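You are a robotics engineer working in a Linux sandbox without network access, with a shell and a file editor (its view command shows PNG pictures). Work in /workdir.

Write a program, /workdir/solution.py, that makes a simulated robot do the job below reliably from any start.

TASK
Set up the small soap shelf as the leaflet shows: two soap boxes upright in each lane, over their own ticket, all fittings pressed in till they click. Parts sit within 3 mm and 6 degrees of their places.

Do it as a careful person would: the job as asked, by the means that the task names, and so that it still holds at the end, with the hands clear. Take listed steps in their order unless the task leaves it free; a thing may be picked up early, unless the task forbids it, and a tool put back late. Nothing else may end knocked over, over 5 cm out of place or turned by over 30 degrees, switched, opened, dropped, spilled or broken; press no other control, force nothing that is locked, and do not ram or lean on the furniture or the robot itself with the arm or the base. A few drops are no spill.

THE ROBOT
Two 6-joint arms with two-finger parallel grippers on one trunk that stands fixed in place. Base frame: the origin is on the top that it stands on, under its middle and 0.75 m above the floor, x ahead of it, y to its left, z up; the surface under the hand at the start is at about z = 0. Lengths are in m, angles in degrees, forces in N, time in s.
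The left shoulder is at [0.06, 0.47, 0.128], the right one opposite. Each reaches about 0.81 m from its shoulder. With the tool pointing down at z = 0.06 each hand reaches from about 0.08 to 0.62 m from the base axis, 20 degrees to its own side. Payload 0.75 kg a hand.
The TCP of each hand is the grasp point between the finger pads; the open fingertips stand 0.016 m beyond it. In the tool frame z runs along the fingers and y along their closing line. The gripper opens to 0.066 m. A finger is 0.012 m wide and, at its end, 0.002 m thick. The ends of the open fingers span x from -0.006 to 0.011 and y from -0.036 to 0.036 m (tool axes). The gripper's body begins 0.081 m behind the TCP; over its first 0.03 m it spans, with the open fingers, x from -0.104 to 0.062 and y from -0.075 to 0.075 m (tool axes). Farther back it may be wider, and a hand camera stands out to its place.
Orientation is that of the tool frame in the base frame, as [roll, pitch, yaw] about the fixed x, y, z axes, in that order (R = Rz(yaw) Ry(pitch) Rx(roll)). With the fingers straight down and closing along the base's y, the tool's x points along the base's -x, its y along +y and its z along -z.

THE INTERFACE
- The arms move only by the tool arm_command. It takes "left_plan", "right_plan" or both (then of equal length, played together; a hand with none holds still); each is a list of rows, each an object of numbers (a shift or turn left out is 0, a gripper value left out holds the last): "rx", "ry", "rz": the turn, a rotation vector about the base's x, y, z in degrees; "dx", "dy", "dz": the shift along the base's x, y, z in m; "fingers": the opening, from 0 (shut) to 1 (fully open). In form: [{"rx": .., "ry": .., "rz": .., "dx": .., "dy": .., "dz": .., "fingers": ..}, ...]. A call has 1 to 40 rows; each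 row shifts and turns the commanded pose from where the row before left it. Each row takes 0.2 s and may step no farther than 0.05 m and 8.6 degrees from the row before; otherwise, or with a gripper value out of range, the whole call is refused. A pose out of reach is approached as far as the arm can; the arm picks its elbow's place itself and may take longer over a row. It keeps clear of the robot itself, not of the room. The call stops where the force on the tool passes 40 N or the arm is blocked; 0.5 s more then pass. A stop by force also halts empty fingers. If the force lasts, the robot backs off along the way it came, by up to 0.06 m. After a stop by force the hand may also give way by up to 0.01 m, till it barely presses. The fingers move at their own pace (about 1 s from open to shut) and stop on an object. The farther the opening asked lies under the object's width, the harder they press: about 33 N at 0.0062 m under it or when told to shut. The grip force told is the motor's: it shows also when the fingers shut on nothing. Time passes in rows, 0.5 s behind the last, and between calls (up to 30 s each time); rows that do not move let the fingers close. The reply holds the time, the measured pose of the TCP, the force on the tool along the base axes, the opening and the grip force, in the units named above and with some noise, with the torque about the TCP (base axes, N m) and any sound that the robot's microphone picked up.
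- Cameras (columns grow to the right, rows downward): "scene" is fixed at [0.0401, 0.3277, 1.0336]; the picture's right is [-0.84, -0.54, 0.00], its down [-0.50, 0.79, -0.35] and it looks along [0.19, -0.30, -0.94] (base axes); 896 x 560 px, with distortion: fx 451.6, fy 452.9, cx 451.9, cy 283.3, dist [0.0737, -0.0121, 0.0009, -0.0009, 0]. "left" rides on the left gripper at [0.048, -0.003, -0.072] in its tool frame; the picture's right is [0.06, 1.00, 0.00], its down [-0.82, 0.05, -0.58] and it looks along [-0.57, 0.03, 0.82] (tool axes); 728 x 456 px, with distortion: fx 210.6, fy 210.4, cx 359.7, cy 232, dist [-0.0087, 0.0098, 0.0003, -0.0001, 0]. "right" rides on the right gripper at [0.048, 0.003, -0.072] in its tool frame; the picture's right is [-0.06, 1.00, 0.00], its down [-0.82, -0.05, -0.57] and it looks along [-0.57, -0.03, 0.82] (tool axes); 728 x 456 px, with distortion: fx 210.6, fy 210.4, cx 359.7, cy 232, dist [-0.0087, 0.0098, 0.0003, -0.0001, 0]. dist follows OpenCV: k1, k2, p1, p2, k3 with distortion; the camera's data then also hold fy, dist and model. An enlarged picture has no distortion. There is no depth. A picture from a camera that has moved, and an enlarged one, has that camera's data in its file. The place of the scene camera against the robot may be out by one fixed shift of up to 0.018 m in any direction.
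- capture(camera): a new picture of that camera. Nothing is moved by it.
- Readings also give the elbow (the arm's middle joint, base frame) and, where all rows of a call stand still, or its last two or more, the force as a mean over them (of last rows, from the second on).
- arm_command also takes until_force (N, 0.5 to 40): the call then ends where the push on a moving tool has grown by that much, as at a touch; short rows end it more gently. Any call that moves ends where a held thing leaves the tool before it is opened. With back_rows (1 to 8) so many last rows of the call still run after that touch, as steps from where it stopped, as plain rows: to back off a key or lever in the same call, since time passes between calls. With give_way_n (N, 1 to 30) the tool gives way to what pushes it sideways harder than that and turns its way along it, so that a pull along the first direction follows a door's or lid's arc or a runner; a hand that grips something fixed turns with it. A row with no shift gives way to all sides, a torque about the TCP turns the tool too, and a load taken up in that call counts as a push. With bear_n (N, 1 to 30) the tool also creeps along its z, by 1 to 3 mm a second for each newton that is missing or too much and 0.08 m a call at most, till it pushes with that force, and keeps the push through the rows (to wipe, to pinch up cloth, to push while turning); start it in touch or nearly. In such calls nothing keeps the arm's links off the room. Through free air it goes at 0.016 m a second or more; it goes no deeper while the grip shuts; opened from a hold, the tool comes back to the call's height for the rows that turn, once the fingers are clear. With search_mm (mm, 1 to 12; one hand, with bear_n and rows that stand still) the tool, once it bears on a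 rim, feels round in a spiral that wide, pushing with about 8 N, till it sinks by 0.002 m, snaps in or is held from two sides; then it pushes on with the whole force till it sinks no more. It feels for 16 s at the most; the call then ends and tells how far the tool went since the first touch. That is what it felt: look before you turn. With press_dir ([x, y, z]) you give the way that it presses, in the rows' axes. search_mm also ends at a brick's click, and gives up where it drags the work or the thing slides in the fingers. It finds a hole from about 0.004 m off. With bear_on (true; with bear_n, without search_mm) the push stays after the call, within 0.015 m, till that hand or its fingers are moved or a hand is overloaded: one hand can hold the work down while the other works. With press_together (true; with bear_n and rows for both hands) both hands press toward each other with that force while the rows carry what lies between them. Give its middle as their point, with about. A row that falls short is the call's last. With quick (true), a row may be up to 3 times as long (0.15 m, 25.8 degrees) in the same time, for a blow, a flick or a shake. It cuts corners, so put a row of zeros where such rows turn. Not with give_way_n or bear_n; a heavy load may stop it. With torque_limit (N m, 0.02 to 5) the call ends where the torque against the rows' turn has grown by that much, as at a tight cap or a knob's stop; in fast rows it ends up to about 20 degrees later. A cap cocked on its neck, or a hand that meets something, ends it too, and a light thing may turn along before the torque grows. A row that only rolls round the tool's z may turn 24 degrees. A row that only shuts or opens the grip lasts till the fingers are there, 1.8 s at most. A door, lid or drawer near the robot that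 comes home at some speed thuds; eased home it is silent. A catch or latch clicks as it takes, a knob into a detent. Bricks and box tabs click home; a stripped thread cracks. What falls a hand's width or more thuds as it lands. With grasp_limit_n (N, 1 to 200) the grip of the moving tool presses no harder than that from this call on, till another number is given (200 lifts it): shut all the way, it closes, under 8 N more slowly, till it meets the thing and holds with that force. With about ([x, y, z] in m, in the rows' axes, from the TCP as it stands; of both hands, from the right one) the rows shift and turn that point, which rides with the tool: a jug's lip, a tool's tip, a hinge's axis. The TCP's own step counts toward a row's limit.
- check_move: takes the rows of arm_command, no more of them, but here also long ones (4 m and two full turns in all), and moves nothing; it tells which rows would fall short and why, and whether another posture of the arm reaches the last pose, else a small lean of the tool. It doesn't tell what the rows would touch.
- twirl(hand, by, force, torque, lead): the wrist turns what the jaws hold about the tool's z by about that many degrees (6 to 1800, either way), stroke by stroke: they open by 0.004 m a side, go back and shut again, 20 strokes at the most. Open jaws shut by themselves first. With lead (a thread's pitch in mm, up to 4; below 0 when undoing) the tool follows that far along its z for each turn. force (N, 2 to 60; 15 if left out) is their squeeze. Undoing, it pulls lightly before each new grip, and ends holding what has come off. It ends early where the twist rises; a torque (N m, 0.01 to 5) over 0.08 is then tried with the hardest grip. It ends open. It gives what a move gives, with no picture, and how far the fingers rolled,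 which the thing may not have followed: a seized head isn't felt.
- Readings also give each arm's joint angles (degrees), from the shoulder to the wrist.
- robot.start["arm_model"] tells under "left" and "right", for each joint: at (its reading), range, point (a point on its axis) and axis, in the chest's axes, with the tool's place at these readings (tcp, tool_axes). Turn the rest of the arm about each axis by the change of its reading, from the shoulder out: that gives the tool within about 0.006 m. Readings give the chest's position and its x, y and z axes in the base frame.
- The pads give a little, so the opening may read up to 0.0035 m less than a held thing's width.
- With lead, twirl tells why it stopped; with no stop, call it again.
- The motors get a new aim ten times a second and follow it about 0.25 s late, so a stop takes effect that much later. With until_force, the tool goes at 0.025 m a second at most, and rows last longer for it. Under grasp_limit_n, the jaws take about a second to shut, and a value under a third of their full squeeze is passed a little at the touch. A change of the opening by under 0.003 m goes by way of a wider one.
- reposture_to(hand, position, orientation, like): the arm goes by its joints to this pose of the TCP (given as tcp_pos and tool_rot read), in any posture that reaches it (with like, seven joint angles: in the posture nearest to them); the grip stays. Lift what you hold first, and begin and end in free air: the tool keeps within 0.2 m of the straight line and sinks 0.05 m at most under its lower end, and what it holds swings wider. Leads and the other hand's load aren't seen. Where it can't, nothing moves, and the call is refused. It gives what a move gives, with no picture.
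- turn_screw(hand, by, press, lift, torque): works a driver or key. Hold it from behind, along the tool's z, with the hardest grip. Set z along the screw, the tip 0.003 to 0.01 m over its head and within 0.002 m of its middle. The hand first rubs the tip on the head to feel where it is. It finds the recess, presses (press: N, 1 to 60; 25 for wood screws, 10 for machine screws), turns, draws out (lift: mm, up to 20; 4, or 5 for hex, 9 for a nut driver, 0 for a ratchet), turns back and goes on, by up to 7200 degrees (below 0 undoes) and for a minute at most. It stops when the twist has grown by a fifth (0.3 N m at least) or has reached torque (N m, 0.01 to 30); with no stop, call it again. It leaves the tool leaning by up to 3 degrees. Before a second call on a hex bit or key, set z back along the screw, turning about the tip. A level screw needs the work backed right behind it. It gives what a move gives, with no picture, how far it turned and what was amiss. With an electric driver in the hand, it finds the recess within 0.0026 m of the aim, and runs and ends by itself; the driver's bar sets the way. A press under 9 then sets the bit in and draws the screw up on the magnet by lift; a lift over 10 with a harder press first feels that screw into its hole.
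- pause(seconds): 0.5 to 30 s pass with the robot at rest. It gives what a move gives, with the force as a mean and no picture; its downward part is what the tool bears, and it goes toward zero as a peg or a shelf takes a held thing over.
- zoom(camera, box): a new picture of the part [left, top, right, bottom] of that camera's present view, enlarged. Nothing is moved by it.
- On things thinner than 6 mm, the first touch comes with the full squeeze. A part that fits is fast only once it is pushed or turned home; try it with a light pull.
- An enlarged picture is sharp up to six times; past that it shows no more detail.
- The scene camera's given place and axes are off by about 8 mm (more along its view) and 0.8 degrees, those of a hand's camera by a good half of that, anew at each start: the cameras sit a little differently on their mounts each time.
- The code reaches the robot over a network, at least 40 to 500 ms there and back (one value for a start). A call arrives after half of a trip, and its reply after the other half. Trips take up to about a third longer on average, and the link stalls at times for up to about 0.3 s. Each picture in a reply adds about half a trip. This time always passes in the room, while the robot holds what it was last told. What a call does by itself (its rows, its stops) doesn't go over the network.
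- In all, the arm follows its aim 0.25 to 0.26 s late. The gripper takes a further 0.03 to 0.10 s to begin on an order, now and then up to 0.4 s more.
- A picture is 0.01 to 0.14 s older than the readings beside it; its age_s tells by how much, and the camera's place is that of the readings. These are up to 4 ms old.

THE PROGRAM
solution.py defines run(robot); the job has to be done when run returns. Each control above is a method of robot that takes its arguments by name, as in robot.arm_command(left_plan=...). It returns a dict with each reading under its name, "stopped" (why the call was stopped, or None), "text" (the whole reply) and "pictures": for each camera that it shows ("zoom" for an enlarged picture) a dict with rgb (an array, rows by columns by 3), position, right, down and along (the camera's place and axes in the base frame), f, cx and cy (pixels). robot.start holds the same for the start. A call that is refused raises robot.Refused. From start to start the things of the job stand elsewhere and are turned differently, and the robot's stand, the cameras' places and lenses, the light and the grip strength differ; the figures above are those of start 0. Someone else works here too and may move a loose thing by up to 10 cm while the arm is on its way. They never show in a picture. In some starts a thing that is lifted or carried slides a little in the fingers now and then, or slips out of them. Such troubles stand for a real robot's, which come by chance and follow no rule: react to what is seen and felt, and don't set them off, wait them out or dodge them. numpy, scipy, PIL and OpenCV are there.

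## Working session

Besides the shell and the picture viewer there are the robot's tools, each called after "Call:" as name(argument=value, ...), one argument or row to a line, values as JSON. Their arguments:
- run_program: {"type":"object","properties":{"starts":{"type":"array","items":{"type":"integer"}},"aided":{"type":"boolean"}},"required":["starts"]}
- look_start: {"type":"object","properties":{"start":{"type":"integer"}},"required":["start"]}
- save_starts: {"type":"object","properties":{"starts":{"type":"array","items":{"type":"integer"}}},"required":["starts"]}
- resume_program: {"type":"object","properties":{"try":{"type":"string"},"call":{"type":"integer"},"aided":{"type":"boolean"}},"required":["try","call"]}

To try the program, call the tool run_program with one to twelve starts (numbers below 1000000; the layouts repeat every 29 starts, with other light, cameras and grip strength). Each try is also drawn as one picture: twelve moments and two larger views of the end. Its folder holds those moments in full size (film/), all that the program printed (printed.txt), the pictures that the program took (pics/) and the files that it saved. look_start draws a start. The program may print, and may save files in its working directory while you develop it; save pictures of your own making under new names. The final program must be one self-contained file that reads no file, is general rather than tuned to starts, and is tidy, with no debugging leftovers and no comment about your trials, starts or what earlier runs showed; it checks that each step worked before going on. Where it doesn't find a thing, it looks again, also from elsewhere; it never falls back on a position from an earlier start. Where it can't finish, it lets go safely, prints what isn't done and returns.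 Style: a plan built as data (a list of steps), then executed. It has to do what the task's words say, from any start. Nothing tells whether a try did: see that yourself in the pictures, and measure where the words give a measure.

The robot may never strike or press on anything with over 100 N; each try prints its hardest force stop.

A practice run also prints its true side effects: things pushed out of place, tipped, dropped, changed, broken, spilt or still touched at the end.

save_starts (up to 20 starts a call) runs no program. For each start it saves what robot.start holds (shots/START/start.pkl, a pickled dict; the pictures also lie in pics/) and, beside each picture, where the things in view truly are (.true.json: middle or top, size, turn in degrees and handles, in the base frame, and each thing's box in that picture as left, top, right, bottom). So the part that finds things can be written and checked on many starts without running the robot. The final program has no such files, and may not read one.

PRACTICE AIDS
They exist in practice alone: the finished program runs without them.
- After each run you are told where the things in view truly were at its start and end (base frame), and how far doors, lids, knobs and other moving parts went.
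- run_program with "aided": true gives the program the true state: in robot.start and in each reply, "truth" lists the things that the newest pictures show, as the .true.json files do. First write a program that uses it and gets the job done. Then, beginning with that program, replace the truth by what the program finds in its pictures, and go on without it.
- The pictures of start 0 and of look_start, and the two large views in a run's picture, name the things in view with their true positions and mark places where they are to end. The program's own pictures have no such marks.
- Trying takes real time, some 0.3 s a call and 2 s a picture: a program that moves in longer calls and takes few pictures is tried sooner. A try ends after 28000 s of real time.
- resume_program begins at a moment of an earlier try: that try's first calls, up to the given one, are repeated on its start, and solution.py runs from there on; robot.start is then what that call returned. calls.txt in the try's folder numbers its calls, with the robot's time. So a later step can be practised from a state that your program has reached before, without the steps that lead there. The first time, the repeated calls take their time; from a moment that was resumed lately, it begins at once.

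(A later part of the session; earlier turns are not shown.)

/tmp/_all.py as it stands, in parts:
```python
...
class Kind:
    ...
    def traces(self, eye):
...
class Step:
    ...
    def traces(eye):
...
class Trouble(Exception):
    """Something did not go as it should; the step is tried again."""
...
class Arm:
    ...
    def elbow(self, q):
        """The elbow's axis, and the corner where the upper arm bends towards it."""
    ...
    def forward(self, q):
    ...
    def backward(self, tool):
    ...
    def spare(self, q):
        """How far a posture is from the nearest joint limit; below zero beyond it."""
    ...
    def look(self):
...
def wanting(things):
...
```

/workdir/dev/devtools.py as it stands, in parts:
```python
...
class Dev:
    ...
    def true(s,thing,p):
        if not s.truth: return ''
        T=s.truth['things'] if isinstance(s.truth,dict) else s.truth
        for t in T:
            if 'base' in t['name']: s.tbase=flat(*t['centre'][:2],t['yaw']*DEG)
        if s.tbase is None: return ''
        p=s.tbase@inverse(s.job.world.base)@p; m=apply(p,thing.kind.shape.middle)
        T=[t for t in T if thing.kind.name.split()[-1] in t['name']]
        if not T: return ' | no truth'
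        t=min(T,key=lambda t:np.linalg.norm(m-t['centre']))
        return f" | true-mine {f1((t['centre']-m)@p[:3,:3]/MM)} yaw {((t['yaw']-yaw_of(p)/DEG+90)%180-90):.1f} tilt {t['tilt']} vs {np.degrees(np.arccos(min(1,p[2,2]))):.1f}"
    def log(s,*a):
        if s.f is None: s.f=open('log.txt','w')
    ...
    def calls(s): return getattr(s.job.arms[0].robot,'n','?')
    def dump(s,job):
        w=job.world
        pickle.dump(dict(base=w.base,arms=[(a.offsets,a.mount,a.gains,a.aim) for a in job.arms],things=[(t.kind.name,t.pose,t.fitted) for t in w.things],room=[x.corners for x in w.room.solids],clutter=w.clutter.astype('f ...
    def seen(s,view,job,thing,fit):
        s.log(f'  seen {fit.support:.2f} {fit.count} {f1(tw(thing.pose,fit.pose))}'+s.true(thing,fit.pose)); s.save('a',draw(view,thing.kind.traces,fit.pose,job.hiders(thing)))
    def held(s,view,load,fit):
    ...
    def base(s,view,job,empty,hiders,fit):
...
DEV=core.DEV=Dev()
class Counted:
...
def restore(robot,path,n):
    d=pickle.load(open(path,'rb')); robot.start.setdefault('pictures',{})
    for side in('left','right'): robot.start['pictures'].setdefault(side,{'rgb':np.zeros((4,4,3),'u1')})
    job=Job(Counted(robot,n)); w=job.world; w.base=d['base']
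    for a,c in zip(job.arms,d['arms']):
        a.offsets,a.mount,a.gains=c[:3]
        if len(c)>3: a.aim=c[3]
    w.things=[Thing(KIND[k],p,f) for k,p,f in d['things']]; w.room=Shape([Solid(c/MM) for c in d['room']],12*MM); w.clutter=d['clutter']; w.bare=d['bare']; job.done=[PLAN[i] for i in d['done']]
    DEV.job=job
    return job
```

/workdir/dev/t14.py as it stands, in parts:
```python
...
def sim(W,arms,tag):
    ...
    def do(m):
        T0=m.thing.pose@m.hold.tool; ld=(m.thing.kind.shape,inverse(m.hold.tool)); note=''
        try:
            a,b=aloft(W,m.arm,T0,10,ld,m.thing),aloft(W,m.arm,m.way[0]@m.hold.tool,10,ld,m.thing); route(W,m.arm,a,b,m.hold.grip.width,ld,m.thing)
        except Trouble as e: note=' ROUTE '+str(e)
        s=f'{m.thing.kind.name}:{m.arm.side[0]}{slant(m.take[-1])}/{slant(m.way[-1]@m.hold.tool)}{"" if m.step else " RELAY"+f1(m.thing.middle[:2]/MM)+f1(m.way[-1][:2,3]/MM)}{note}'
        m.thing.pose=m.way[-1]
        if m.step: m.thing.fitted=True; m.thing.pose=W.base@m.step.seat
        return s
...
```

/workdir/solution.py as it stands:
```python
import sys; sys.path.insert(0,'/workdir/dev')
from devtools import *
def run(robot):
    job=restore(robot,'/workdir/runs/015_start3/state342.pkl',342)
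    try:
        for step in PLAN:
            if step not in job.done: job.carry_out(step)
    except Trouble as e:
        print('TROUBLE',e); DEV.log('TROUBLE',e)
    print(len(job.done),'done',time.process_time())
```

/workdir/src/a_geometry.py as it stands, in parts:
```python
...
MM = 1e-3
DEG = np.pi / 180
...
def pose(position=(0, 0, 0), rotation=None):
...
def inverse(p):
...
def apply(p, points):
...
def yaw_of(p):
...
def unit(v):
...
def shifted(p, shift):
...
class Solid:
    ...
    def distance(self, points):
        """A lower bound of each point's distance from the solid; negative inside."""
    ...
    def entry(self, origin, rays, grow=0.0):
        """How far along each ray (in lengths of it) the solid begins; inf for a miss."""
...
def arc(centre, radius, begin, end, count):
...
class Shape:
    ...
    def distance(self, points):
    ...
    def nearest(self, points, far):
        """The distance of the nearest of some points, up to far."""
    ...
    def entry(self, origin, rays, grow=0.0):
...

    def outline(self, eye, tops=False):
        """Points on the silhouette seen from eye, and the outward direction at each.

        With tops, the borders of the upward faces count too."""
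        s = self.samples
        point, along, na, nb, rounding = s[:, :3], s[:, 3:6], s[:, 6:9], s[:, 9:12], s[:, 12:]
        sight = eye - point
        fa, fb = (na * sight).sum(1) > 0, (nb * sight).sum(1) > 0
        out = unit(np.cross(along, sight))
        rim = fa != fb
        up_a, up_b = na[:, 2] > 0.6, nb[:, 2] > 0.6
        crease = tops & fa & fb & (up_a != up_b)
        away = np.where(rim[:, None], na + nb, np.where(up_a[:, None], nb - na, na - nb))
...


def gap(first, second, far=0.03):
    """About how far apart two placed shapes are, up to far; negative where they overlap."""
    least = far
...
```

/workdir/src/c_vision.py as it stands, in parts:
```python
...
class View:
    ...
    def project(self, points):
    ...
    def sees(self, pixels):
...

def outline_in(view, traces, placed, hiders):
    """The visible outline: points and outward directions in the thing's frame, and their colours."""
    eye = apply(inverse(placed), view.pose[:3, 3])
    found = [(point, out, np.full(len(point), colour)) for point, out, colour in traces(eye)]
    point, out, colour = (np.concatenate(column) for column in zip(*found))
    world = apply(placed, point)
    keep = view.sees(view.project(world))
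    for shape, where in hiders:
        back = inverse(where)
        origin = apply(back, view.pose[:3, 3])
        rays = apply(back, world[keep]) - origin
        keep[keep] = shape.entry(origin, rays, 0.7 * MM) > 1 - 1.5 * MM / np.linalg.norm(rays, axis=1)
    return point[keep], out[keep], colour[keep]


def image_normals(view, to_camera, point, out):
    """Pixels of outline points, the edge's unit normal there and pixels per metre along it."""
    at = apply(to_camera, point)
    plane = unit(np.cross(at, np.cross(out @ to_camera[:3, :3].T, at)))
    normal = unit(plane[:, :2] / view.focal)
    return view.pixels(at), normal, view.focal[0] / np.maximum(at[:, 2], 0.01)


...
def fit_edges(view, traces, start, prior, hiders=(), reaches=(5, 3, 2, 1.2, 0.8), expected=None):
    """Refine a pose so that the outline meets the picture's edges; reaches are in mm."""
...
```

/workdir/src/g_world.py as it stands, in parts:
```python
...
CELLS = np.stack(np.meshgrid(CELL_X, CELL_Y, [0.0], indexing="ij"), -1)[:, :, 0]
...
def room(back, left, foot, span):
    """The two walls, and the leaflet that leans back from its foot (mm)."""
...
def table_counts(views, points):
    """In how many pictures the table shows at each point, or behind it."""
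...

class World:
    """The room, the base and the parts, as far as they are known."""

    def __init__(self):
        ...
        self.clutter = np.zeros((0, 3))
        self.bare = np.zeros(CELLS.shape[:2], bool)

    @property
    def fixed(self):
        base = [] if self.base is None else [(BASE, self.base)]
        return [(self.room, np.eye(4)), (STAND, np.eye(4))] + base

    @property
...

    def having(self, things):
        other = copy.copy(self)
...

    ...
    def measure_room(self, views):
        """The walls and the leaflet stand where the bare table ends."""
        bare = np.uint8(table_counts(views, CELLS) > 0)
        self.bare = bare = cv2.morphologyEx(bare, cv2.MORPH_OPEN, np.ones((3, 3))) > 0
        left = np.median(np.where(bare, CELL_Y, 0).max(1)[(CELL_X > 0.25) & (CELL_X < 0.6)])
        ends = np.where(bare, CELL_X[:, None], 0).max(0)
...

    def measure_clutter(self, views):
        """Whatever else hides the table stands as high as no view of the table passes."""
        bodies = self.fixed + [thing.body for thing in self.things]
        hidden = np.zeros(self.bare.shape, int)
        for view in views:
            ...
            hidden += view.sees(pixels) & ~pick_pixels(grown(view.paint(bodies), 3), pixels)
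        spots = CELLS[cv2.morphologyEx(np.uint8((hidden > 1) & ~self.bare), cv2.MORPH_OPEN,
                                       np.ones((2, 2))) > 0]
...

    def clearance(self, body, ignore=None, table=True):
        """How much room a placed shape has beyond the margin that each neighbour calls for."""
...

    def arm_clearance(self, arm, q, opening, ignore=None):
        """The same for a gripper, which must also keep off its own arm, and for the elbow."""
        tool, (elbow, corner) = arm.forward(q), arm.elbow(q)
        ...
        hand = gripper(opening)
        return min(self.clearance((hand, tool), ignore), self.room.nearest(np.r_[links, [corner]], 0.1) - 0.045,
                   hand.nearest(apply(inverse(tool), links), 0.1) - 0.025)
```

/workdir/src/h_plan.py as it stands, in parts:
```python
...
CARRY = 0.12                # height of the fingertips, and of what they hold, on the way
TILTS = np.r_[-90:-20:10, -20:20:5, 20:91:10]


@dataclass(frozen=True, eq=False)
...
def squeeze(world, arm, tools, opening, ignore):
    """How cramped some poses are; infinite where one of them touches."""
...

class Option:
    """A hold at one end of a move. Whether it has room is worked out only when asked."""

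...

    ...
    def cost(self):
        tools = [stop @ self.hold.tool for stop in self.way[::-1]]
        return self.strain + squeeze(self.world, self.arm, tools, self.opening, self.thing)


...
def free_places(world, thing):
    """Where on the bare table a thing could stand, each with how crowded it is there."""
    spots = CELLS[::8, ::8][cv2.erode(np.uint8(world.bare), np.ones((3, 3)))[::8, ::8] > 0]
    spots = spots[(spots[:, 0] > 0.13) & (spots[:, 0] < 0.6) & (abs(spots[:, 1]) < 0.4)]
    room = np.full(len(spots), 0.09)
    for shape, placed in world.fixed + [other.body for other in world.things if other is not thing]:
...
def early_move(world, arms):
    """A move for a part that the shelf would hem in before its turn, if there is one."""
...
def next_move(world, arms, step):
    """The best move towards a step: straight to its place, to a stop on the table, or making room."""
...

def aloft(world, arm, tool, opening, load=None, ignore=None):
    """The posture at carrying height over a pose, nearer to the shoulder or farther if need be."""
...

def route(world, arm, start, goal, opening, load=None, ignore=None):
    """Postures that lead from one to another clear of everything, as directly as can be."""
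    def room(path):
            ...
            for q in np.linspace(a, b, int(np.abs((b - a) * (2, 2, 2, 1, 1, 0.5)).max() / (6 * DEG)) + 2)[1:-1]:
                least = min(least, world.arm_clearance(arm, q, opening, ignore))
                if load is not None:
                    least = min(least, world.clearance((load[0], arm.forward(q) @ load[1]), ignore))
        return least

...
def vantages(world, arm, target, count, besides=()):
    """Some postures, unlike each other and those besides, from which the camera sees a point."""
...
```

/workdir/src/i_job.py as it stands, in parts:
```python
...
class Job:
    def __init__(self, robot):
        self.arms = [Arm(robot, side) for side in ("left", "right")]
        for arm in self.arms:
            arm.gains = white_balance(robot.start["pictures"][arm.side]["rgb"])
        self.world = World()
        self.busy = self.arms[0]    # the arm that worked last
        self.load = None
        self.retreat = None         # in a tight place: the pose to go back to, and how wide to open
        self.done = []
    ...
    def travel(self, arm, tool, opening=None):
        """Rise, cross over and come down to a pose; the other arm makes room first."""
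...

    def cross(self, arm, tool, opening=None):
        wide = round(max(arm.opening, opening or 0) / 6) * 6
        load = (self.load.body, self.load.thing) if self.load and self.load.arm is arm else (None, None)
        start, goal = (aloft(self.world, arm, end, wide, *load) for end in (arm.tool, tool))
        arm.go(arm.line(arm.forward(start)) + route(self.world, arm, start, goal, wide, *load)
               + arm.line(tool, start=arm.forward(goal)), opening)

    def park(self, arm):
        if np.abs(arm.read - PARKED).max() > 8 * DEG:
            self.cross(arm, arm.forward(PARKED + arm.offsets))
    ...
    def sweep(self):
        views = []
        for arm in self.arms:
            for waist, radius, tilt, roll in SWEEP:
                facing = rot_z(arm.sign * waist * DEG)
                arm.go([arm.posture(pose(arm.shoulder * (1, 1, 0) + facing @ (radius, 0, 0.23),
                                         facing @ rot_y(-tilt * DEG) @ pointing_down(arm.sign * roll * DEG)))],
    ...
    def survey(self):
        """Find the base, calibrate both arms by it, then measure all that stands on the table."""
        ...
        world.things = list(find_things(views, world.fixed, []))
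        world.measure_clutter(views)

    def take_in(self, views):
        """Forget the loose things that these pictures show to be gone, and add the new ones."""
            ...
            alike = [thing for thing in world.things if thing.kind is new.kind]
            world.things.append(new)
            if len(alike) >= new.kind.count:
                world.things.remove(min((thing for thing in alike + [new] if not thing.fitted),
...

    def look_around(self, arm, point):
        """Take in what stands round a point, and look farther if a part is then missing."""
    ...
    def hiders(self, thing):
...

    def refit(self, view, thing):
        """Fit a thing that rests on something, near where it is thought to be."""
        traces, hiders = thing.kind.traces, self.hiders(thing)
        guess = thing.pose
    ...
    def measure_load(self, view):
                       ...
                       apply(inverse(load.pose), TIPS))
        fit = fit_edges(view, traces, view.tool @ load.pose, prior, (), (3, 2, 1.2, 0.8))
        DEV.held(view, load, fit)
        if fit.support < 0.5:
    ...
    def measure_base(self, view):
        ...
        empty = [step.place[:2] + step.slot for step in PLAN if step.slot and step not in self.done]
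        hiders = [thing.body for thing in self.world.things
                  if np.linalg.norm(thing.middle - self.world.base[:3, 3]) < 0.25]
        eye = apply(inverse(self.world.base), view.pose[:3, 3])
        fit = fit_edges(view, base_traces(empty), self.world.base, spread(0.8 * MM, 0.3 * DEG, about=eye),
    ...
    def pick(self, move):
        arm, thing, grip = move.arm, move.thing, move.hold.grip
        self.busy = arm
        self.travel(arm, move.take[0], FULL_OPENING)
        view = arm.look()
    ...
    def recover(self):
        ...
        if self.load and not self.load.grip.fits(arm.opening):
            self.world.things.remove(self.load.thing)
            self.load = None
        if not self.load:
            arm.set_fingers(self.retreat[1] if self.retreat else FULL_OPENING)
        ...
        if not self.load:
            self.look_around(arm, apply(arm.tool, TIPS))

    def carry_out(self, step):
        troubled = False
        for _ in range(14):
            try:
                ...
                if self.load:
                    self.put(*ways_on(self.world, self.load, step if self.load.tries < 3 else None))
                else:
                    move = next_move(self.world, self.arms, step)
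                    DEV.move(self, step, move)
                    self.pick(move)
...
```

View /workdir/dev/m.png

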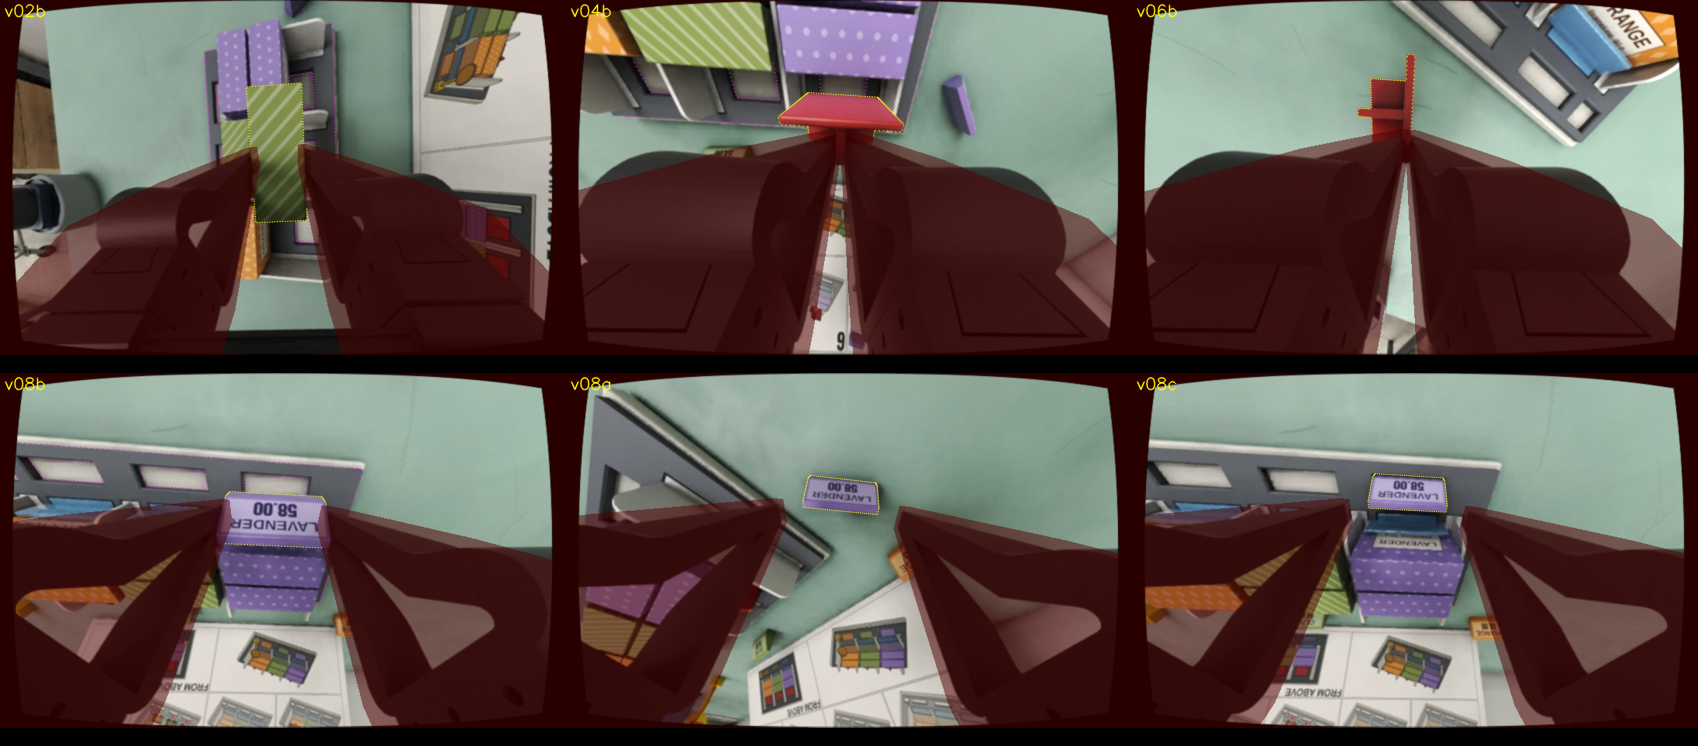

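```bash
cd /workdir; python3 - <<'EOF'
p='src/c_vision.py'; s=open(p).read()
a=s.index("def outline_in("); b=s.index("def image_normals(")
s=s[:a]+'''def outline_in(view, traces, placed, hiders):
    """The visible outline: points and outward directions in the thing's frame, and their colours.

    Other things hide it where they stand in front, or behind it in its own colour."""
    eye = apply(inverse(placed), view.pose[:3, 3])
    found = [(point, out, np.full(len(point), colour)) for point, out, colour in traces(eye)]
    point, out, colour = (np.concatenate(column) for column in zip(*found))
    world = apply(placed, point)
    keep = view.sees(view.project(world))
    for other in hiders:
        back = inverse(other.pose)
        origin = apply(back, view.pose[:3, 3])
        rays = apply(back, world[keep]) - origin
        begins = other.kind.shape.entry(origin, rays, 0.7 * MM)
        keep[keep] = np.where(colour[keep] == other.kind.colour, np.isinf(begins),
                              begins > 1 - 1.5 * MM / np.linalg.norm(rays, axis=1))
    return point[keep], out[keep], colour[keep]


'''+s[b:]
open(p,'w').write(s)

p='src/a_geometry.py'; s=open(p).read()
a=s.index("    def outline(self"); b=s.index("def gap(")
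s=s[:a]+'''    def outline(self, eye):
        """Points on the silhouette seen from eye, and the outward direction at each."""
        sight = eye - self.samples[:, :3]
        rim = (self.samples[:, 6:9] * sight).sum(1) * (self.samples[:, 9:12] * sight).sum(1) < 0
        point, along, na, nb, rounding = np.split(self.samples[rim], (3, 6, 9, 12), axis=1)
        out = unit(np.cross(along, sight[rim]))
        out *= np.sign((out * (na + nb)).sum(1))[:, None]
        point = point + rounding * (out - (na + nb) / (1 + (na * nb).sum(1))[:, None])
        shown = self.entry(eye, point - eye) > 1 - 2.5 * MM / np.linalg.norm(point - eye, axis=1)
        keep = shown & np.isinf(self.entry(eye, point + out * 0.9 * MM - eye))
        return point[keep], out[keep]


'''+s[b:]
open(p,'w').write(s)

p='src/g_world.py'; s=open(p).read()
s=s.replace("        self.bare = np.zeros(CELLS.shape[:2], bool)\n","")
s=s.replace('''class World:''','''def bare_cells(views):
    return cv2.morphologyEx(np.uint8(table_counts(views, CELLS) > 0), cv2.MORPH_OPEN, np.ones((3, 3))) > 0


class World:''')
s=s.replace("""        bare = np.uint8(table_counts(views, CELLS) > 0)
        self.bare = bare = cv2.morphologyEx(bare, cv2.MORPH_OPEN, np.ones((3, 3))) > 0
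""","""        bare = bare_cells(views)
""")
s=s.replace("np.zeros(self.bare.shape, int)","np.zeros(CELLS.shape[:2], int)").replace("(hidden > 1) & ~self.bare","(hidden > 1) & ~bare_cells(views)")
s=s.replace('''    def having(self''','''    def near(self, point, besides=None, reach=0.2):
        return [thing for thing in self.things
                if thing is not besides and np.linalg.norm(thing.middle - point) < reach]

    def add(self, thing):
        """Take in a part that is found late, and so was taken for clutter."""
        self.things.append(thing)
        self.clutter = self.clutter[thing.kind.shape.distance(apply(inverse(thing.pose), self.clutter)) > 0.03]

    def having(self''')
s=s.replace('''    def arm_clearance(self, arm, q, opening, ignore=None):
        """The same for a gripper, which must also keep off its own arm, and for the elbow."""''','''    def arm_clearance(self, arm, q, opening, ignore=None, held=None):
        """The same for an arm, whose gripper must also keep off its links.

        With held, the part that is ignored is in the hand, at that pose in the tool's frame."""''')
s=s.replace('''        return min(self.clearance((hand, tool), ignore), self.room.nearest(np.r_[links, [corner]], 0.1) - 0.045,
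                   hand.nearest(apply(inverse(tool), links), 0.1) - 0.025)''','''        bodies = [(hand, tool)] + ([] if held is None else [(ignore.kind.shape, tool @ held)])
        return min(*(self.clearance(body, ignore) for body in bodies),
                   self.room.nearest(np.r_[links, [corner]], 0.1) - 0.045,
                   hand.nearest(apply(inverse(tool), links), 0.1) - 0.025)''')
open(p,'w').write(s)

p='src/h_plan.py'; s=open(p).read()
s=s.replace("""    spots = CELLS[::8, ::8][cv2.erode(np.uint8(world.bare), np.ones((3, 3)))[::8, ::8] > 0]
    spots = spots[(spots[:, 0] > 0.13) & (spots[:, 0] < 0.6) & (abs(spots[:, 1]) < 0.4)]
""","""    spots = np.array(list(itertools.product(np.arange(0.14, 0.6, 0.04), np.arange(-0.38, 0.4, 0.04), [0])))
""").replace("Where on the bare table","Where on the table")
a=s.index("def aloft("); b=s.index("def route(")
s=s[:a]+s[b:]
s=s.replace('''class Option:''','''def climb(world, arm, tool, opening, thing=None, held=None):
    """Postures from a pose up to carrying height, as steep as reach and room allow; none if it is shut in."""
    lowest = apply(tool, TIPS)[2] if held is None else apply(tool @ held, thing.kind.shape.corners)[:, 2].min()
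    path, height = [arm.backward(tool)], max(CARRY - lowest, 0)
    needed = min(world.arm_clearance(arm, path[0], opening, thing, held), 0) - 0.1 * MM
    count = int(np.ceil(height / (25 * MM)))
    for _ in range(count):
        for aside in ASIDE:
            higher = shifted(tool, (*aside, height / count))
            q = arm.backward(higher)
            if arm.spare(q) > DEG and world.arm_clearance(arm, q, opening, thing, held) > needed:
                break
        else:
            return None
        path, tool = path + [q], higher
    return path


class Option:''')
s=s.replace("TILTS = np.r_[-90:-20:10, -20:20:5, 20:91:10]\n","TILTS = np.r_[-90:-20:10, -20:20:5, 20:91:10]\nASIDE = np.array([(0, 0)] + [spot for far in (8, 16, 28, 42) for spot in arc((0, 0), far, 0, 315, 8)]) * MM\n")
s=s.replace('''        return self.strain + squeeze(self.world, self.arm, tools, self.opening, self.thing)
''','''        cost = self.strain + squeeze(self.world, self.arm, tools, self.opening, self.thing)
        free = cost < np.inf and climb(self.world, self.arm, tools[-1], self.opening, self.thing,
                                       inverse(self.hold.tool))
        return cost if free else np.inf
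''')
s=s.replace("def route(world, arm, start, goal, opening, load=None, ignore=None):","def route(world, arm, start, goal, opening, thing=None, held=None):")
s=s.replace('''                least = min(least, world.arm_clearance(arm, q, opening, ignore))
                if load is not None:
                    least = min(least, world.clearance((load[0], arm.forward(q) @ load[1]), ignore))
''','''                least = min(least, world.arm_clearance(arm, q, opening, thing, held))
''')
open(p,'w').write(s)

p='src/i_job.py'; s=open(p).read()
a=s.index("    def cross(self"); b=s.index("    def park(self")
s=s[:a]+'''    def cross(self, arm, tool, opening=None):
        load = self.load if self.load and self.load.arm is arm else None
        hand = (round(max(arm.opening, opening or 0)), *((load.thing, load.pose) if load else ()))
        up, down = (climb(self.world, arm, end, *hand) for end in (arm.tool, tool))
        if not (up and down):
            raise Trouble(f"no room for the {arm.side} arm above its work")
        arm.go(up[1:] + route(self.world, arm, up[-1], down[-1], *hand) + down[-2::-1], opening)

'''+s[b:]
s=s.replace('''
    @property
    def body(self):
        return self.thing.kind.shape, self.pose
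''','')
s=s.replace('''        views = []
        for arm in self.arms:
            for waist''','''        views = []
        for arm in self.arms:
            self.park(arm)
        for arm in self.arms:
            for waist''')
s=s.replace("""        for arm in self.arms:
            arm.go([PARKED])
        views = self.sweep()
""","""        for arm in self.arms:
            arm.go([PARKED])
        views = self.sweep()
""")
s=s.replace("            world.things.append(new)\n","            world.add(new)\n")
a=s.index("    def look_around(self"); b=s.index("    def refit(self")
s=s[:a]+'''    def look_at(self, arm, point, count, views):
        had = [view.read + arm.offsets for view in views if view.arm is arm]
        for q in vantages(self.world, arm, point * (1, 1, 0), count, had):
            self.travel(arm, arm.forward(q), FULL_OPENING)
            views.append(arm.look())

    def look_around(self, point):
        """Take in what stands round a point, and look farther while a part is missing."""
        views = []
        for arms, count in (([self.busy], 4), (self.arms, 5), ([], 0)):
            for arm in arms:
                self.look_at(arm, point, count, views)
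            if not arms:
                views += self.sweep()
            self.take_in(views)
            if not wanting(self.world.things):
                return

'''+s[b:]
s=s.replace("thing.kind.traces, self.hiders(thing)","thing.kind.traces, self.world.near(thing.middle, thing)")
s=s.replace("fit_edges(view, traces, view.tool @ load.pose, prior, (), (3, 2, 1.2, 0.8))","fit_edges(view, traces, view.tool @ load.pose, prior,\n                        self.world.near(view.tool[:3, 3], load.thing, 0.3), (3, 2, 1.2, 0.8))")
s=s.replace("""        hiders = [thing.body for thing in self.world.things
                  if np.linalg.norm(thing.middle - self.world.base[:3, 3]) < 0.25]
""","""        hiders = self.world.near(self.world.base[:3, 3], reach=0.25)
""")
s=s.replace("""        self.busy = arm
""","""        self.busy, self.focus = arm, thing.middle
""")
s=s.replace("""            self.world.things.remove(self.load.thing)
            self.load = None
""","""            self.world.things.remove(self.load.thing)
            self.load, self.focus = None, apply(arm.tool, TIPS)
""")
s=s.replace("self.look_around(arm, apply(arm.tool, TIPS))","self.look_around(self.focus)")
s=s.replace("        self.load = None\n        self.retreat","        self.focus = None           # where to look after some trouble\n        self.load = None\n        self.retreat")
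s=s.replace("""        world.measure_clutter(views)
""","""        world.measure_clutter(views)
        self.focus = world.base[:3, 3]
""")
s=s.replace("""                    move = next_move(self.world, self.arms, step)
""","""                    move = step is PLAN[0] and early_move(self.world, self.arms)
                    move = move or next_move(self.world, self.arms, step)
""")
s=s.replace("step if self.load.tries < 3 else None))","step if self.load.thing.kind is step.kind and self.load.tries < 3 else None))")
open(p,'w').write(s)

p='dev/devtools.py'; s=open(p).read()
s=s.replace("job.hiders(thing)","job.world.near(thing.middle,thing)").replace(",bare=w.bare","").replace(" w.bare=d['bare'];"," job.focus=w.base[:3,3];")
s=s.replace("{((t['yaw']-yaw_of(p)/DEG+90)%180-90):.1f}","{((t['yaw']-yaw_of(p)/DEG+90)%(180 if thing.kind.two_faced else 360)-90):.1f}")
s=s.replace("        t=min(T,key=lambda t:np.linalg.norm(m-t['centre']))\n","        t=min(T,key=lambda t:np.linalg.norm(m-t['centre']))\n        if np.linalg.norm(m-t['centre'])>.04: return ' | far'\n")
open(p,'w').write(s)
p='dev/t14.py'; s=open(p).read()
s=s.replace("a,b=aloft(W,m.arm,T0,10,ld,m.thing),aloft(W,m.arm,m.way[0]@m.hold.tool,10,ld,m.thing); route(W,m.arm,a,b,m.hold.grip.width,ld,m.thing)","h=(m.hold.grip.width,m.thing,inverse(m.hold.tool)); a,b=climb(W,m.arm,m.take[0],*h),climb(W,m.arm,m.way[0]@m.hold.tool,*h); route(W,m.arm,a[-1],b[-1],*h)")
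open(p,'w').write(s)
EOF
cd dev; (python3 t14.py ../runs/012_start3/state81.pkl 0 2 > /tmp/a.txt 2>&1 &  python3 t14.py 9 16 17 > /tmp/b.txt 2>&1; wait); cat /tmp/a.txt /tmp/b.txt
```

```text
../runs/012_start3/state81.pkl 47s ['lavender box:r5/5 RELAY[596.2 -251.9][140.0 60.0] 2s', 'back stop:l15/15 RELAY[591.7 315.5][180.0 60.0] 3s', 'olive ticket:l20/20 RELAY[505.9 -2.4][220.0 340.0] 22s']
0 20s ['divider:l0/0 RELAY[300.2 221.3][140.0 100.0] 1s', 'back stop:l30/30 RELAY[110.4 296.5][140.0 60.0] 5s', 'back stop:l40/50 RELAY[162.3 340.1][140.0 -180.0] 1s']
2 18s []
9 37s ['lavender box:r15/15 RELAY[345.0 -148.9][140.0 140.0] 2s', 'olive box:r15/15 RELAY[497.7 -59.0][140.0 140.0] 2s', 'lavender box:r5/5 RELAY[123.6 -251.5][140.0 -60.0] 2s', 'olive box:r0/0 RELAY[271.3 -252.3][140.0 -60.0] 2s', 'back stop:l16/0 RELAY[699.5 456.3][220.0 140.0] 5s']
16 49s ['divider:l10/10 RELAY[292.4 503.5][140.0 -20.0] 2s', 'lavender box:r0/0 RELAY[507.9 -286.1][140.0 -60.0] 2s', 'back stop:l0/0 RELAY[424.5 447.5][140.0 -60.0] 2s', 'lavender ticket:l10/10 RELAY[498.6 22.0][180.0 -60.0] 27s']
17 48s ['divider:l5/5 RELAY[430.8 401.7][140.0 60.0] 2s', 'lavender box:r0/0 RELAY[322.2 -160.4][140.0 60.0] 2s', 'lavender box:r5/5 RELAY[113.8 -224.0][140.0 60.0] 2s', 'olive box:r0/0 RELAY[471.1 -271.4][140.0 -140.0] 2s', 'back stop:l10/10 RELAY[572.8 308.4][260.0 300.0] 18s', 'back stop:l10/10 RELAY[663.5 381.5][220.0 100.0] 6s']
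```

```bash
cd /workdir; cat > dev/whole.py <<'EOF'
import sys; sys.path.insert(0,'/workdir/dev')
from devtools import *
def run(robot):
    job=Job(Counted(robot)); DEV.job=job
    try:
        job.survey(); DEV.log('survey',DEV.calls(),[k.name for k in wanting(job.world.things)],round(time.process_time()))
        for step in PLAN: job.carry_out(step)
    except Trouble as e:
        print('TROUBLE',e); DEV.log('TROUBLE',e)
    print(len(job.done),'done',round(time.process_time()))
EOF
cp dev/whole.py solution.py; python3 -c "import solution"; sed -i 's/for _ in range(14):/for _ in range(8):/' src/i_job.py
nohup sh -c 'for i in $(seq 200); do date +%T; free -m | sed -n 2p; ps -eo rss,pcpu,cmd | grep robot_link | grep -v grep | cut -c1-60; sleep 30; done' > /tmp/mon.txt 2>&1 &
```

```text
(no output)
```

Call:
run_program(
  starts=[0,1,2,4],
  aided=true,
)

```text
start 0: the program ran to its end; ended at 1213 s after 630 calls; force stops 0; side effects: none; picture: runs/017_start0/film.png
truly, at the start (base frame, m): slotted shelf base middle [0.33, -0.019, 0.011], turned -90.0 degrees; lavender soap box middle [0.294, -0.375, 0.026], turned 21.0 degrees; lavender soap box middle [0.274, -0.288, 0.026], turned -55.0 degrees; olive soap box middle [0.404, -0.235, 0.026], turned 16.0 degrees; olive soap box middle [0.181, -0.235, 0.026], turned 59.0 degrees; orange soap box middle [0.403, -0.379, 0.026], turned -178.0 degrees; orange soap box middle [0.125, -0.002, 0.026], turned 143.0 degrees; lane divider middle [0.143, 0.122, 0.023], turned 163.0 degrees; lane divider middle [0.296, 0.225, 0.023], turned -61.0 degrees; lane divider middle [0.324, 0.343, 0.023], turned 91.0 degrees; lane divider middle [0.429, 0.247, 0.023], turned 39.0 degrees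; front fence middle [0.579, 0.316, 0.014], turned 127.0 degrees; back stop middle [0.106, 0.297, 0.028], turned 116.0 degrees; lavender price ticket middle [0.46, 0.13, 0.016], turned -96.0 degrees; front fence middle [0.203, 0.302, 0.014], turned 61.0 degrees; back stop middle [0.157, 0.341, 0.014], turned 28.0 degrees
truly, at the end (base frame, m): slotted shelf base middle [0.33, -0.019, 0.011], turned -90.0 degrees; lavender soap box middle [0.312, 0.067, 0.047], turned 90.0 degrees; lavender soap box middle [0.342, 0.066, 0.047], turned 90.0 degrees; olive soap box middle [0.344, -0.017, 0.047], turned 90.0 degrees; olive soap box middle [0.311, -0.02, 0.047], turned 90.0 degrees; orange soap box middle [0.343, -0.102, 0.047], turned -90.0 degrees; orange soap box middle [0.312, -0.102, 0.047], turned -90.0 degrees; lane divider middle [0.344, -0.061, 0.037], turned 90.0 degrees; lane divider middle [0.345, -0.145, 0.037], turned 90.0 degrees; lane divider middle [0.344, 0.023, 0.037], turned 91.0 degrees; lane divider middle [0.343, 0.107, 0.037], turned 90.0 degrees; front fence middle [0.294, -0.019, 0.028], turned -89.0 degrees; back stop middle [0.374, -0.018, 0.042], turned -90.0 degrees; lavender price ticket middle [0.265, 0.065, 0.03], turned -90.0 degrees; front fence middle [0.293, 0.065, 0.028], turned 90.0 degrees; back stop middle [0.375, -0.102, 0.042], turned -89.0 degrees
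At the front fence at -84, -36 mm on the base: the front fence is not where it was.
At the lavender box at -84, 13.5 mm on the base: the lavender box has slid in the fingers.
At the lavender box at -84, 13.5 mm on the base: the lavender box has slid in the fingers.
20 done 93

start 1: the program ran to its end; ended at 1137 s after 607 calls; force stops 1, the hardest at 40 N; side effects: none; picture: runs/017_start1/film.png
truly, at the start (base frame, m): slotted shelf base middle [0.374, 0.033, 0.011], turned -90.0 degrees; lavender soap box middle [0.125, 0.029, 0.026], turned -160.0 degrees; lavender soap box middle [0.139, -0.177, 0.026], turned -32.0 degrees; olive soap box middle [0.617, -0.261, 0.026], turned 94.0 degrees; olive soap box middle [0.205, -0.297, 0.026], turned -145.0 degrees; orange soap box middle [0.314, -0.264, 0.026], turned 45.0 degrees; orange soap box middle [0.452, -0.18, 0.026], turned -92.0 degrees; lane divider middle [0.222, 0.054, 0.023], turned 148.0 degrees; lane divider middle [0.387, 0.359, 0.023], turned -115.0 degrees; lane divider middle [0.323, 0.419, 0.023], turned 89.0 degrees; lane divider middle [0.276, 0.542, 0.023], turned 138.0 degrees; front fence middle [0.199, 0.271, 0.014], turned -12.0 degrees; back stop middle [0.645, 0.422, 0.028], turned 135.0 degrees; lavender price ticket middle [0.485, 0.312, 0.016], turned -144.0 degrees; front fence middle [0.371, 0.481, 0.014], turned -85.0 degrees; back stop middle [0.202, 0.372, 0.028], turned -120.0 degrees
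truly, at the end (base frame, m): slotted shelf base middle [0.374, 0.034, 0.011], turned -90.0 degrees; lavender soap box middle [0.357, 0.117, 0.047], turned 90.0 degrees; lavender soap box middle [0.387, 0.117, 0.047], turned -90.0 degrees; olive soap box middle [0.389, 0.035, 0.047], turned 90.0 degrees; olive soap box middle [0.358, 0.033, 0.047], turned -90.0 degrees; orange soap box middle [0.358, -0.05, 0.048], turned 90.0 degrees; orange soap box middle [0.389, -0.051, 0.047], turned -90.0 degrees; lane divider middle [0.388, -0.008, 0.037], turned 90.0 degrees; lane divider middle [0.388, 0.16, 0.037], turned -90.0 degrees; lane divider middle [0.388, 0.076, 0.037], turned 90.0 degrees; lane divider middle [0.388, -0.092, 0.037], turned -90.0 degrees; front fence middle [0.338, -0.05, 0.029], turned 90.0 degrees; back stop middle [0.419, -0.05, 0.042], turned -90.0 degrees; lavender price ticket middle [0.31, 0.118, 0.03], turned -90.0 degrees; front fence middle [0.338, 0.034, 0.028], turned -90.0 degrees; back stop middle [0.419, 0.118, 0.042], turned -90.0 degrees
At the lavender box at -84, 13.5 mm on the base: the lavender box is not where it was.
At the olive ticket at 0, -64.7 mm on the base: the right arm stopped: stopped in row 3 (right hand): the force on the tool passed its limit at 40 N (the readings are from after the stop); the commanded pose is now the measured one.
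At the flag at 134, -65 mm on the base: the flag does not click.
At the flag at 134, -65 mm on the base: the flag has slid in the fingers.
At the flag at 134, -65 mm on the base: the flag does not click.
20 done 100

start 2: the program ran to its end; ended at 1029 s after 555 calls; force stops 0; side effects: none; picture: runs/017_start2/film.png
truly, at the start (base frame, m): slotted shelf base middle [0.24, 0.037, 0.011], turned -160.0 degrees; lavender soap box middle [0.463, -0.243, 0.026], turned -72.0 degrees; lavender soap box middle [0.371, -0.397, 0.026], turned -177.0 degrees; olive soap box middle [0.39, -0.156, 0.026], turned -105.0 degrees; olive soap box middle [0.591, -0.274, 0.026], turned 50.0 degrees; orange soap box middle [0.253, -0.318, 0.026], turned 4.0 degrees; orange soap box middle [0.215, -0.248, 0.026], turned -14.0 degrees; lane divider middle [0.138, 0.267, 0.023], turned 13.0 degrees; lane divider middle [0.428, 0.454, 0.023], turned 175.0 degrees; lane divider middle [0.372, 0.371, 0.023], turned -159.0 degrees; lane divider middle [0.257, 0.408, 0.023], turned -57.0 degrees; front fence middle [0.476, 0.022, 0.014], turned -77.0 degrees; back stop middle [0.559, 0.314, 0.028], turned -134.0 degrees; lavender price ticket middle [0.43, 0.26, 0.016], turned -38.0 degrees; front fence middle [0.619, 0.385, 0.014], turned 80.0 degrees; back stop middle [0.555, 0.463, 0.028], turned -114.0 degrees
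truly, at the end (base frame, m): slotted shelf base middle [0.24, 0.037, 0.011], turned -160.0 degrees; lavender soap box middle [0.315, 0.082, 0.047], turned 19.0 degrees; lavender soap box middle [0.325, 0.053, 0.047], turned -161.0 degrees; olive soap box middle [0.235, 0.054, 0.047], turned -160.0 degrees; olive soap box middle [0.245, 0.024, 0.047], turned -161.0 degrees; orange soap box middle [0.166, -0.004, 0.047], turned 20.0 degrees; orange soap box middle [0.157, 0.025, 0.047], turned 20.0 degrees; lane divider middle [0.363, 0.066, 0.037], turned 19.0 degrees; lane divider middle [0.284, 0.038, 0.037], turned 19.0 degrees; lane divider middle [0.126, -0.018, 0.037], turned -160.0 degrees; lane divider middle [0.205, 0.01, 0.037], turned 20.0 degrees; front fence middle [0.149, 0.043, 0.028], turned -161.0 degrees; lavender price ticket middle [0.297, 0.127, 0.03], turned -160.0 degrees; front fence middle [0.228, 0.071, 0.028], turned 20.0 degrees; back stop middle [0.334, 0.024, 0.042], turned -160.0 degrees; olive price ticket middle [0.218, 0.098, 0.03], turned -160.0 degrees
At the front fence at 84, -36 mm on the base: something is in the way of the hand.
At the orange box at 84, -18 mm on the base: the right arm stopped: stopped in row 8 (right hand): the held thing left the tool; the commanded pose is now the measured one.
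20 done 92

start 4: the program ran to its end; ended at 1258 s after 645 calls; force stops 0; side effects: none; picture: runs/017_start4/film.png
truly, at the start (base frame, m): slotted shelf base middle [0.398, 0.059, 0.011], turned -88.0 degrees; lavender soap box middle [0.272, -0.352, 0.026], turned -48.0 degrees; lavender soap box middle [0.4, -0.33, 0.026], turned 118.0 degrees; olive soap box middle [0.195, -0.189, 0.026], turned 168.0 degrees; olive soap box middle [0.139, 0.021, 0.026], turned -149.0 degrees; orange soap box middle [0.565, -0.245, 0.026], turned 85.0 degrees; orange soap box middle [0.227, -0.06, 0.026], turned -163.0 degrees; lane divider middle [0.283, 0.277, 0.023], turned -101.0 degrees; lane divider middle [0.402, 0.327, 0.023], turned -166.0 degrees; lane divider middle [0.294, 0.465, 0.023], turned -11.0 degrees; lane divider middle [0.156, 0.138, 0.023], turned 67.0 degrees; front fence middle [0.606, 0.309, 0.014], turned 167.0 degrees; back stop middle [0.488, 0.376, 0.028], turned -15.0 degrees; lavender price ticket middle [0.243, 0.035, 0.016], turned 19.0 degrees; front fence middle [0.461, 0.464, 0.014], turned -103.0 degrees; back stop middle [0.492, 0.302, 0.028], turned 69.0 degrees
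truly, at the end (base frame, m): slotted shelf base middle [0.398, 0.059, 0.011], turned -88.0 degrees; lavender soap box middle [0.408, 0.144, 0.047], turned 92.0 degrees; lavender soap box middle [0.378, 0.142, 0.047], turned -88.0 degrees; olive soap box middle [0.412, 0.06, 0.047], turned 92.0 degrees; olive soap box middle [0.38, 0.059, 0.048], turned 92.0 degrees; orange soap box middle [0.416, -0.024, 0.047], turned 92.0 degrees; orange soap box middle [0.385, -0.025, 0.048], turned -88.0 degrees; lane divider middle [0.408, 0.186, 0.037], turned -88.0 degrees; lane divider middle [0.413, 0.018, 0.037], turned -88.0 degrees; lane divider middle [0.411, 0.102, 0.037], turned -88.0 degrees; lane divider middle [0.416, -0.066, 0.037], turned 92.0 degrees; front fence middle [0.364, -0.026, 0.029], turned 92.0 degrees; back stop middle [0.442, 0.061, 0.042], turned -88.0 degrees; lavender price ticket middle [0.331, 0.141, 0.03], turned -88.0 degrees; front fence middle [0.362, 0.058, 0.029], turned 92.0 degrees; back stop middle [0.445, -0.023, 0.042], turned -88.0 degrees
At the orange box at 84, -18 mm on the base: the orange box is not where it was.
20 done 109
```

```bash
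cd /workdir; tail -n 12 /tmp/mon.txt; awk '/Mem/{if($3>m)m=$3}END{print "max used",m}' /tmp/mon.txt; grep -c robot_link /tmp/mon.txt; for n in 0 1 2 4; do echo == $n; grep -n -E "TROUBLE|world:|survey" runs/017_start$n/log.txt | cut -c1-220; done
```

```text
21:45:13
Mem:            3984         337        3680          13         181        3647
21:45:43
Mem:            3984         301        3752          13         109        3683
21:46:13
Mem:            3984         303        3750          13         110        3681
21:46:43
Mem:            3984         297        3765          13          92        3687
21:47:13
Mem:            3984         297        3764          13          92        3687
21:47:43
Mem:            3984         299        3764          13          88        3684
max used 2707
178
== 0
1:survey 81 [] 46
71:  TROUBLE at call 187: the front fence is not where it was; open 65.3 tips [521.4 384.9 57.2]
72:  world: wanting [] [('back stop', '[163.1 340.8 14.0]', 'LYING'), ('front fence', '[582.6 383.2 13.5]', 'up')]
164:  TROUBLE at call 342: the lavender box has slid in the fingers; open 29.3 tips [368.0 58.9 121.7]
176:  TROUBLE at call 361: the lavender box has slid in the fingers; open 29.3 tips [366.7 60.3 120.5]
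== 1
1:survey 81 [] 52
154:  TROUBLE at call 319: the lavender box is not where it was; open 66.0 tips [135.6 -177.4 80.9]
155:  world: wanting [] [('lavender box', '[85.5 -98.7 26.0]', 'up')]
273:  TROUBLE at call 516: the right arm stopped: stopped in row 3 (right hand): the force on the tool passed its limit at 40 N (the readings are from after the stop); the commanded pose is now the measured one; open 52.
317:  TROUBLE at call 577: the flag does not click; open 5.3 tips [301.6 -100.5 51.9]
319:  TROUBLE at call 581: the flag has slid in the fingers; open 5.0 tips [304.4 -99.6 99.5]
330:  TROUBLE at call 594: the flag does not click; open 5.0 tips [303.4 -101.6 44.1]
== 2
1:survey 81 [] 54
91:  TROUBLE at call 213: something is in the way of the hand; open 22.1 tips [467.7 28.1 14.4]
92:  world: wanting [] []
140:  TROUBLE at call 301: the right arm stopped: stopped in row 8 (right hand): the held thing left the tool; the commanded pose is now the measured one; open 0.0 tips [209.7 -244.0 79.1]
141:  world: wanting [] [('orange box', '[209.1 -247.0 26.0]', 'up')]
== 4
1:survey 81 [] 53
153:  TROUBLE at call 319: the orange box is not where it was; open 65.9 tips [230.6 -62.1 81.9]
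154:  world: wanting [] [('orange box', '[284.2 -140.8 26.0]', 'up')]
```

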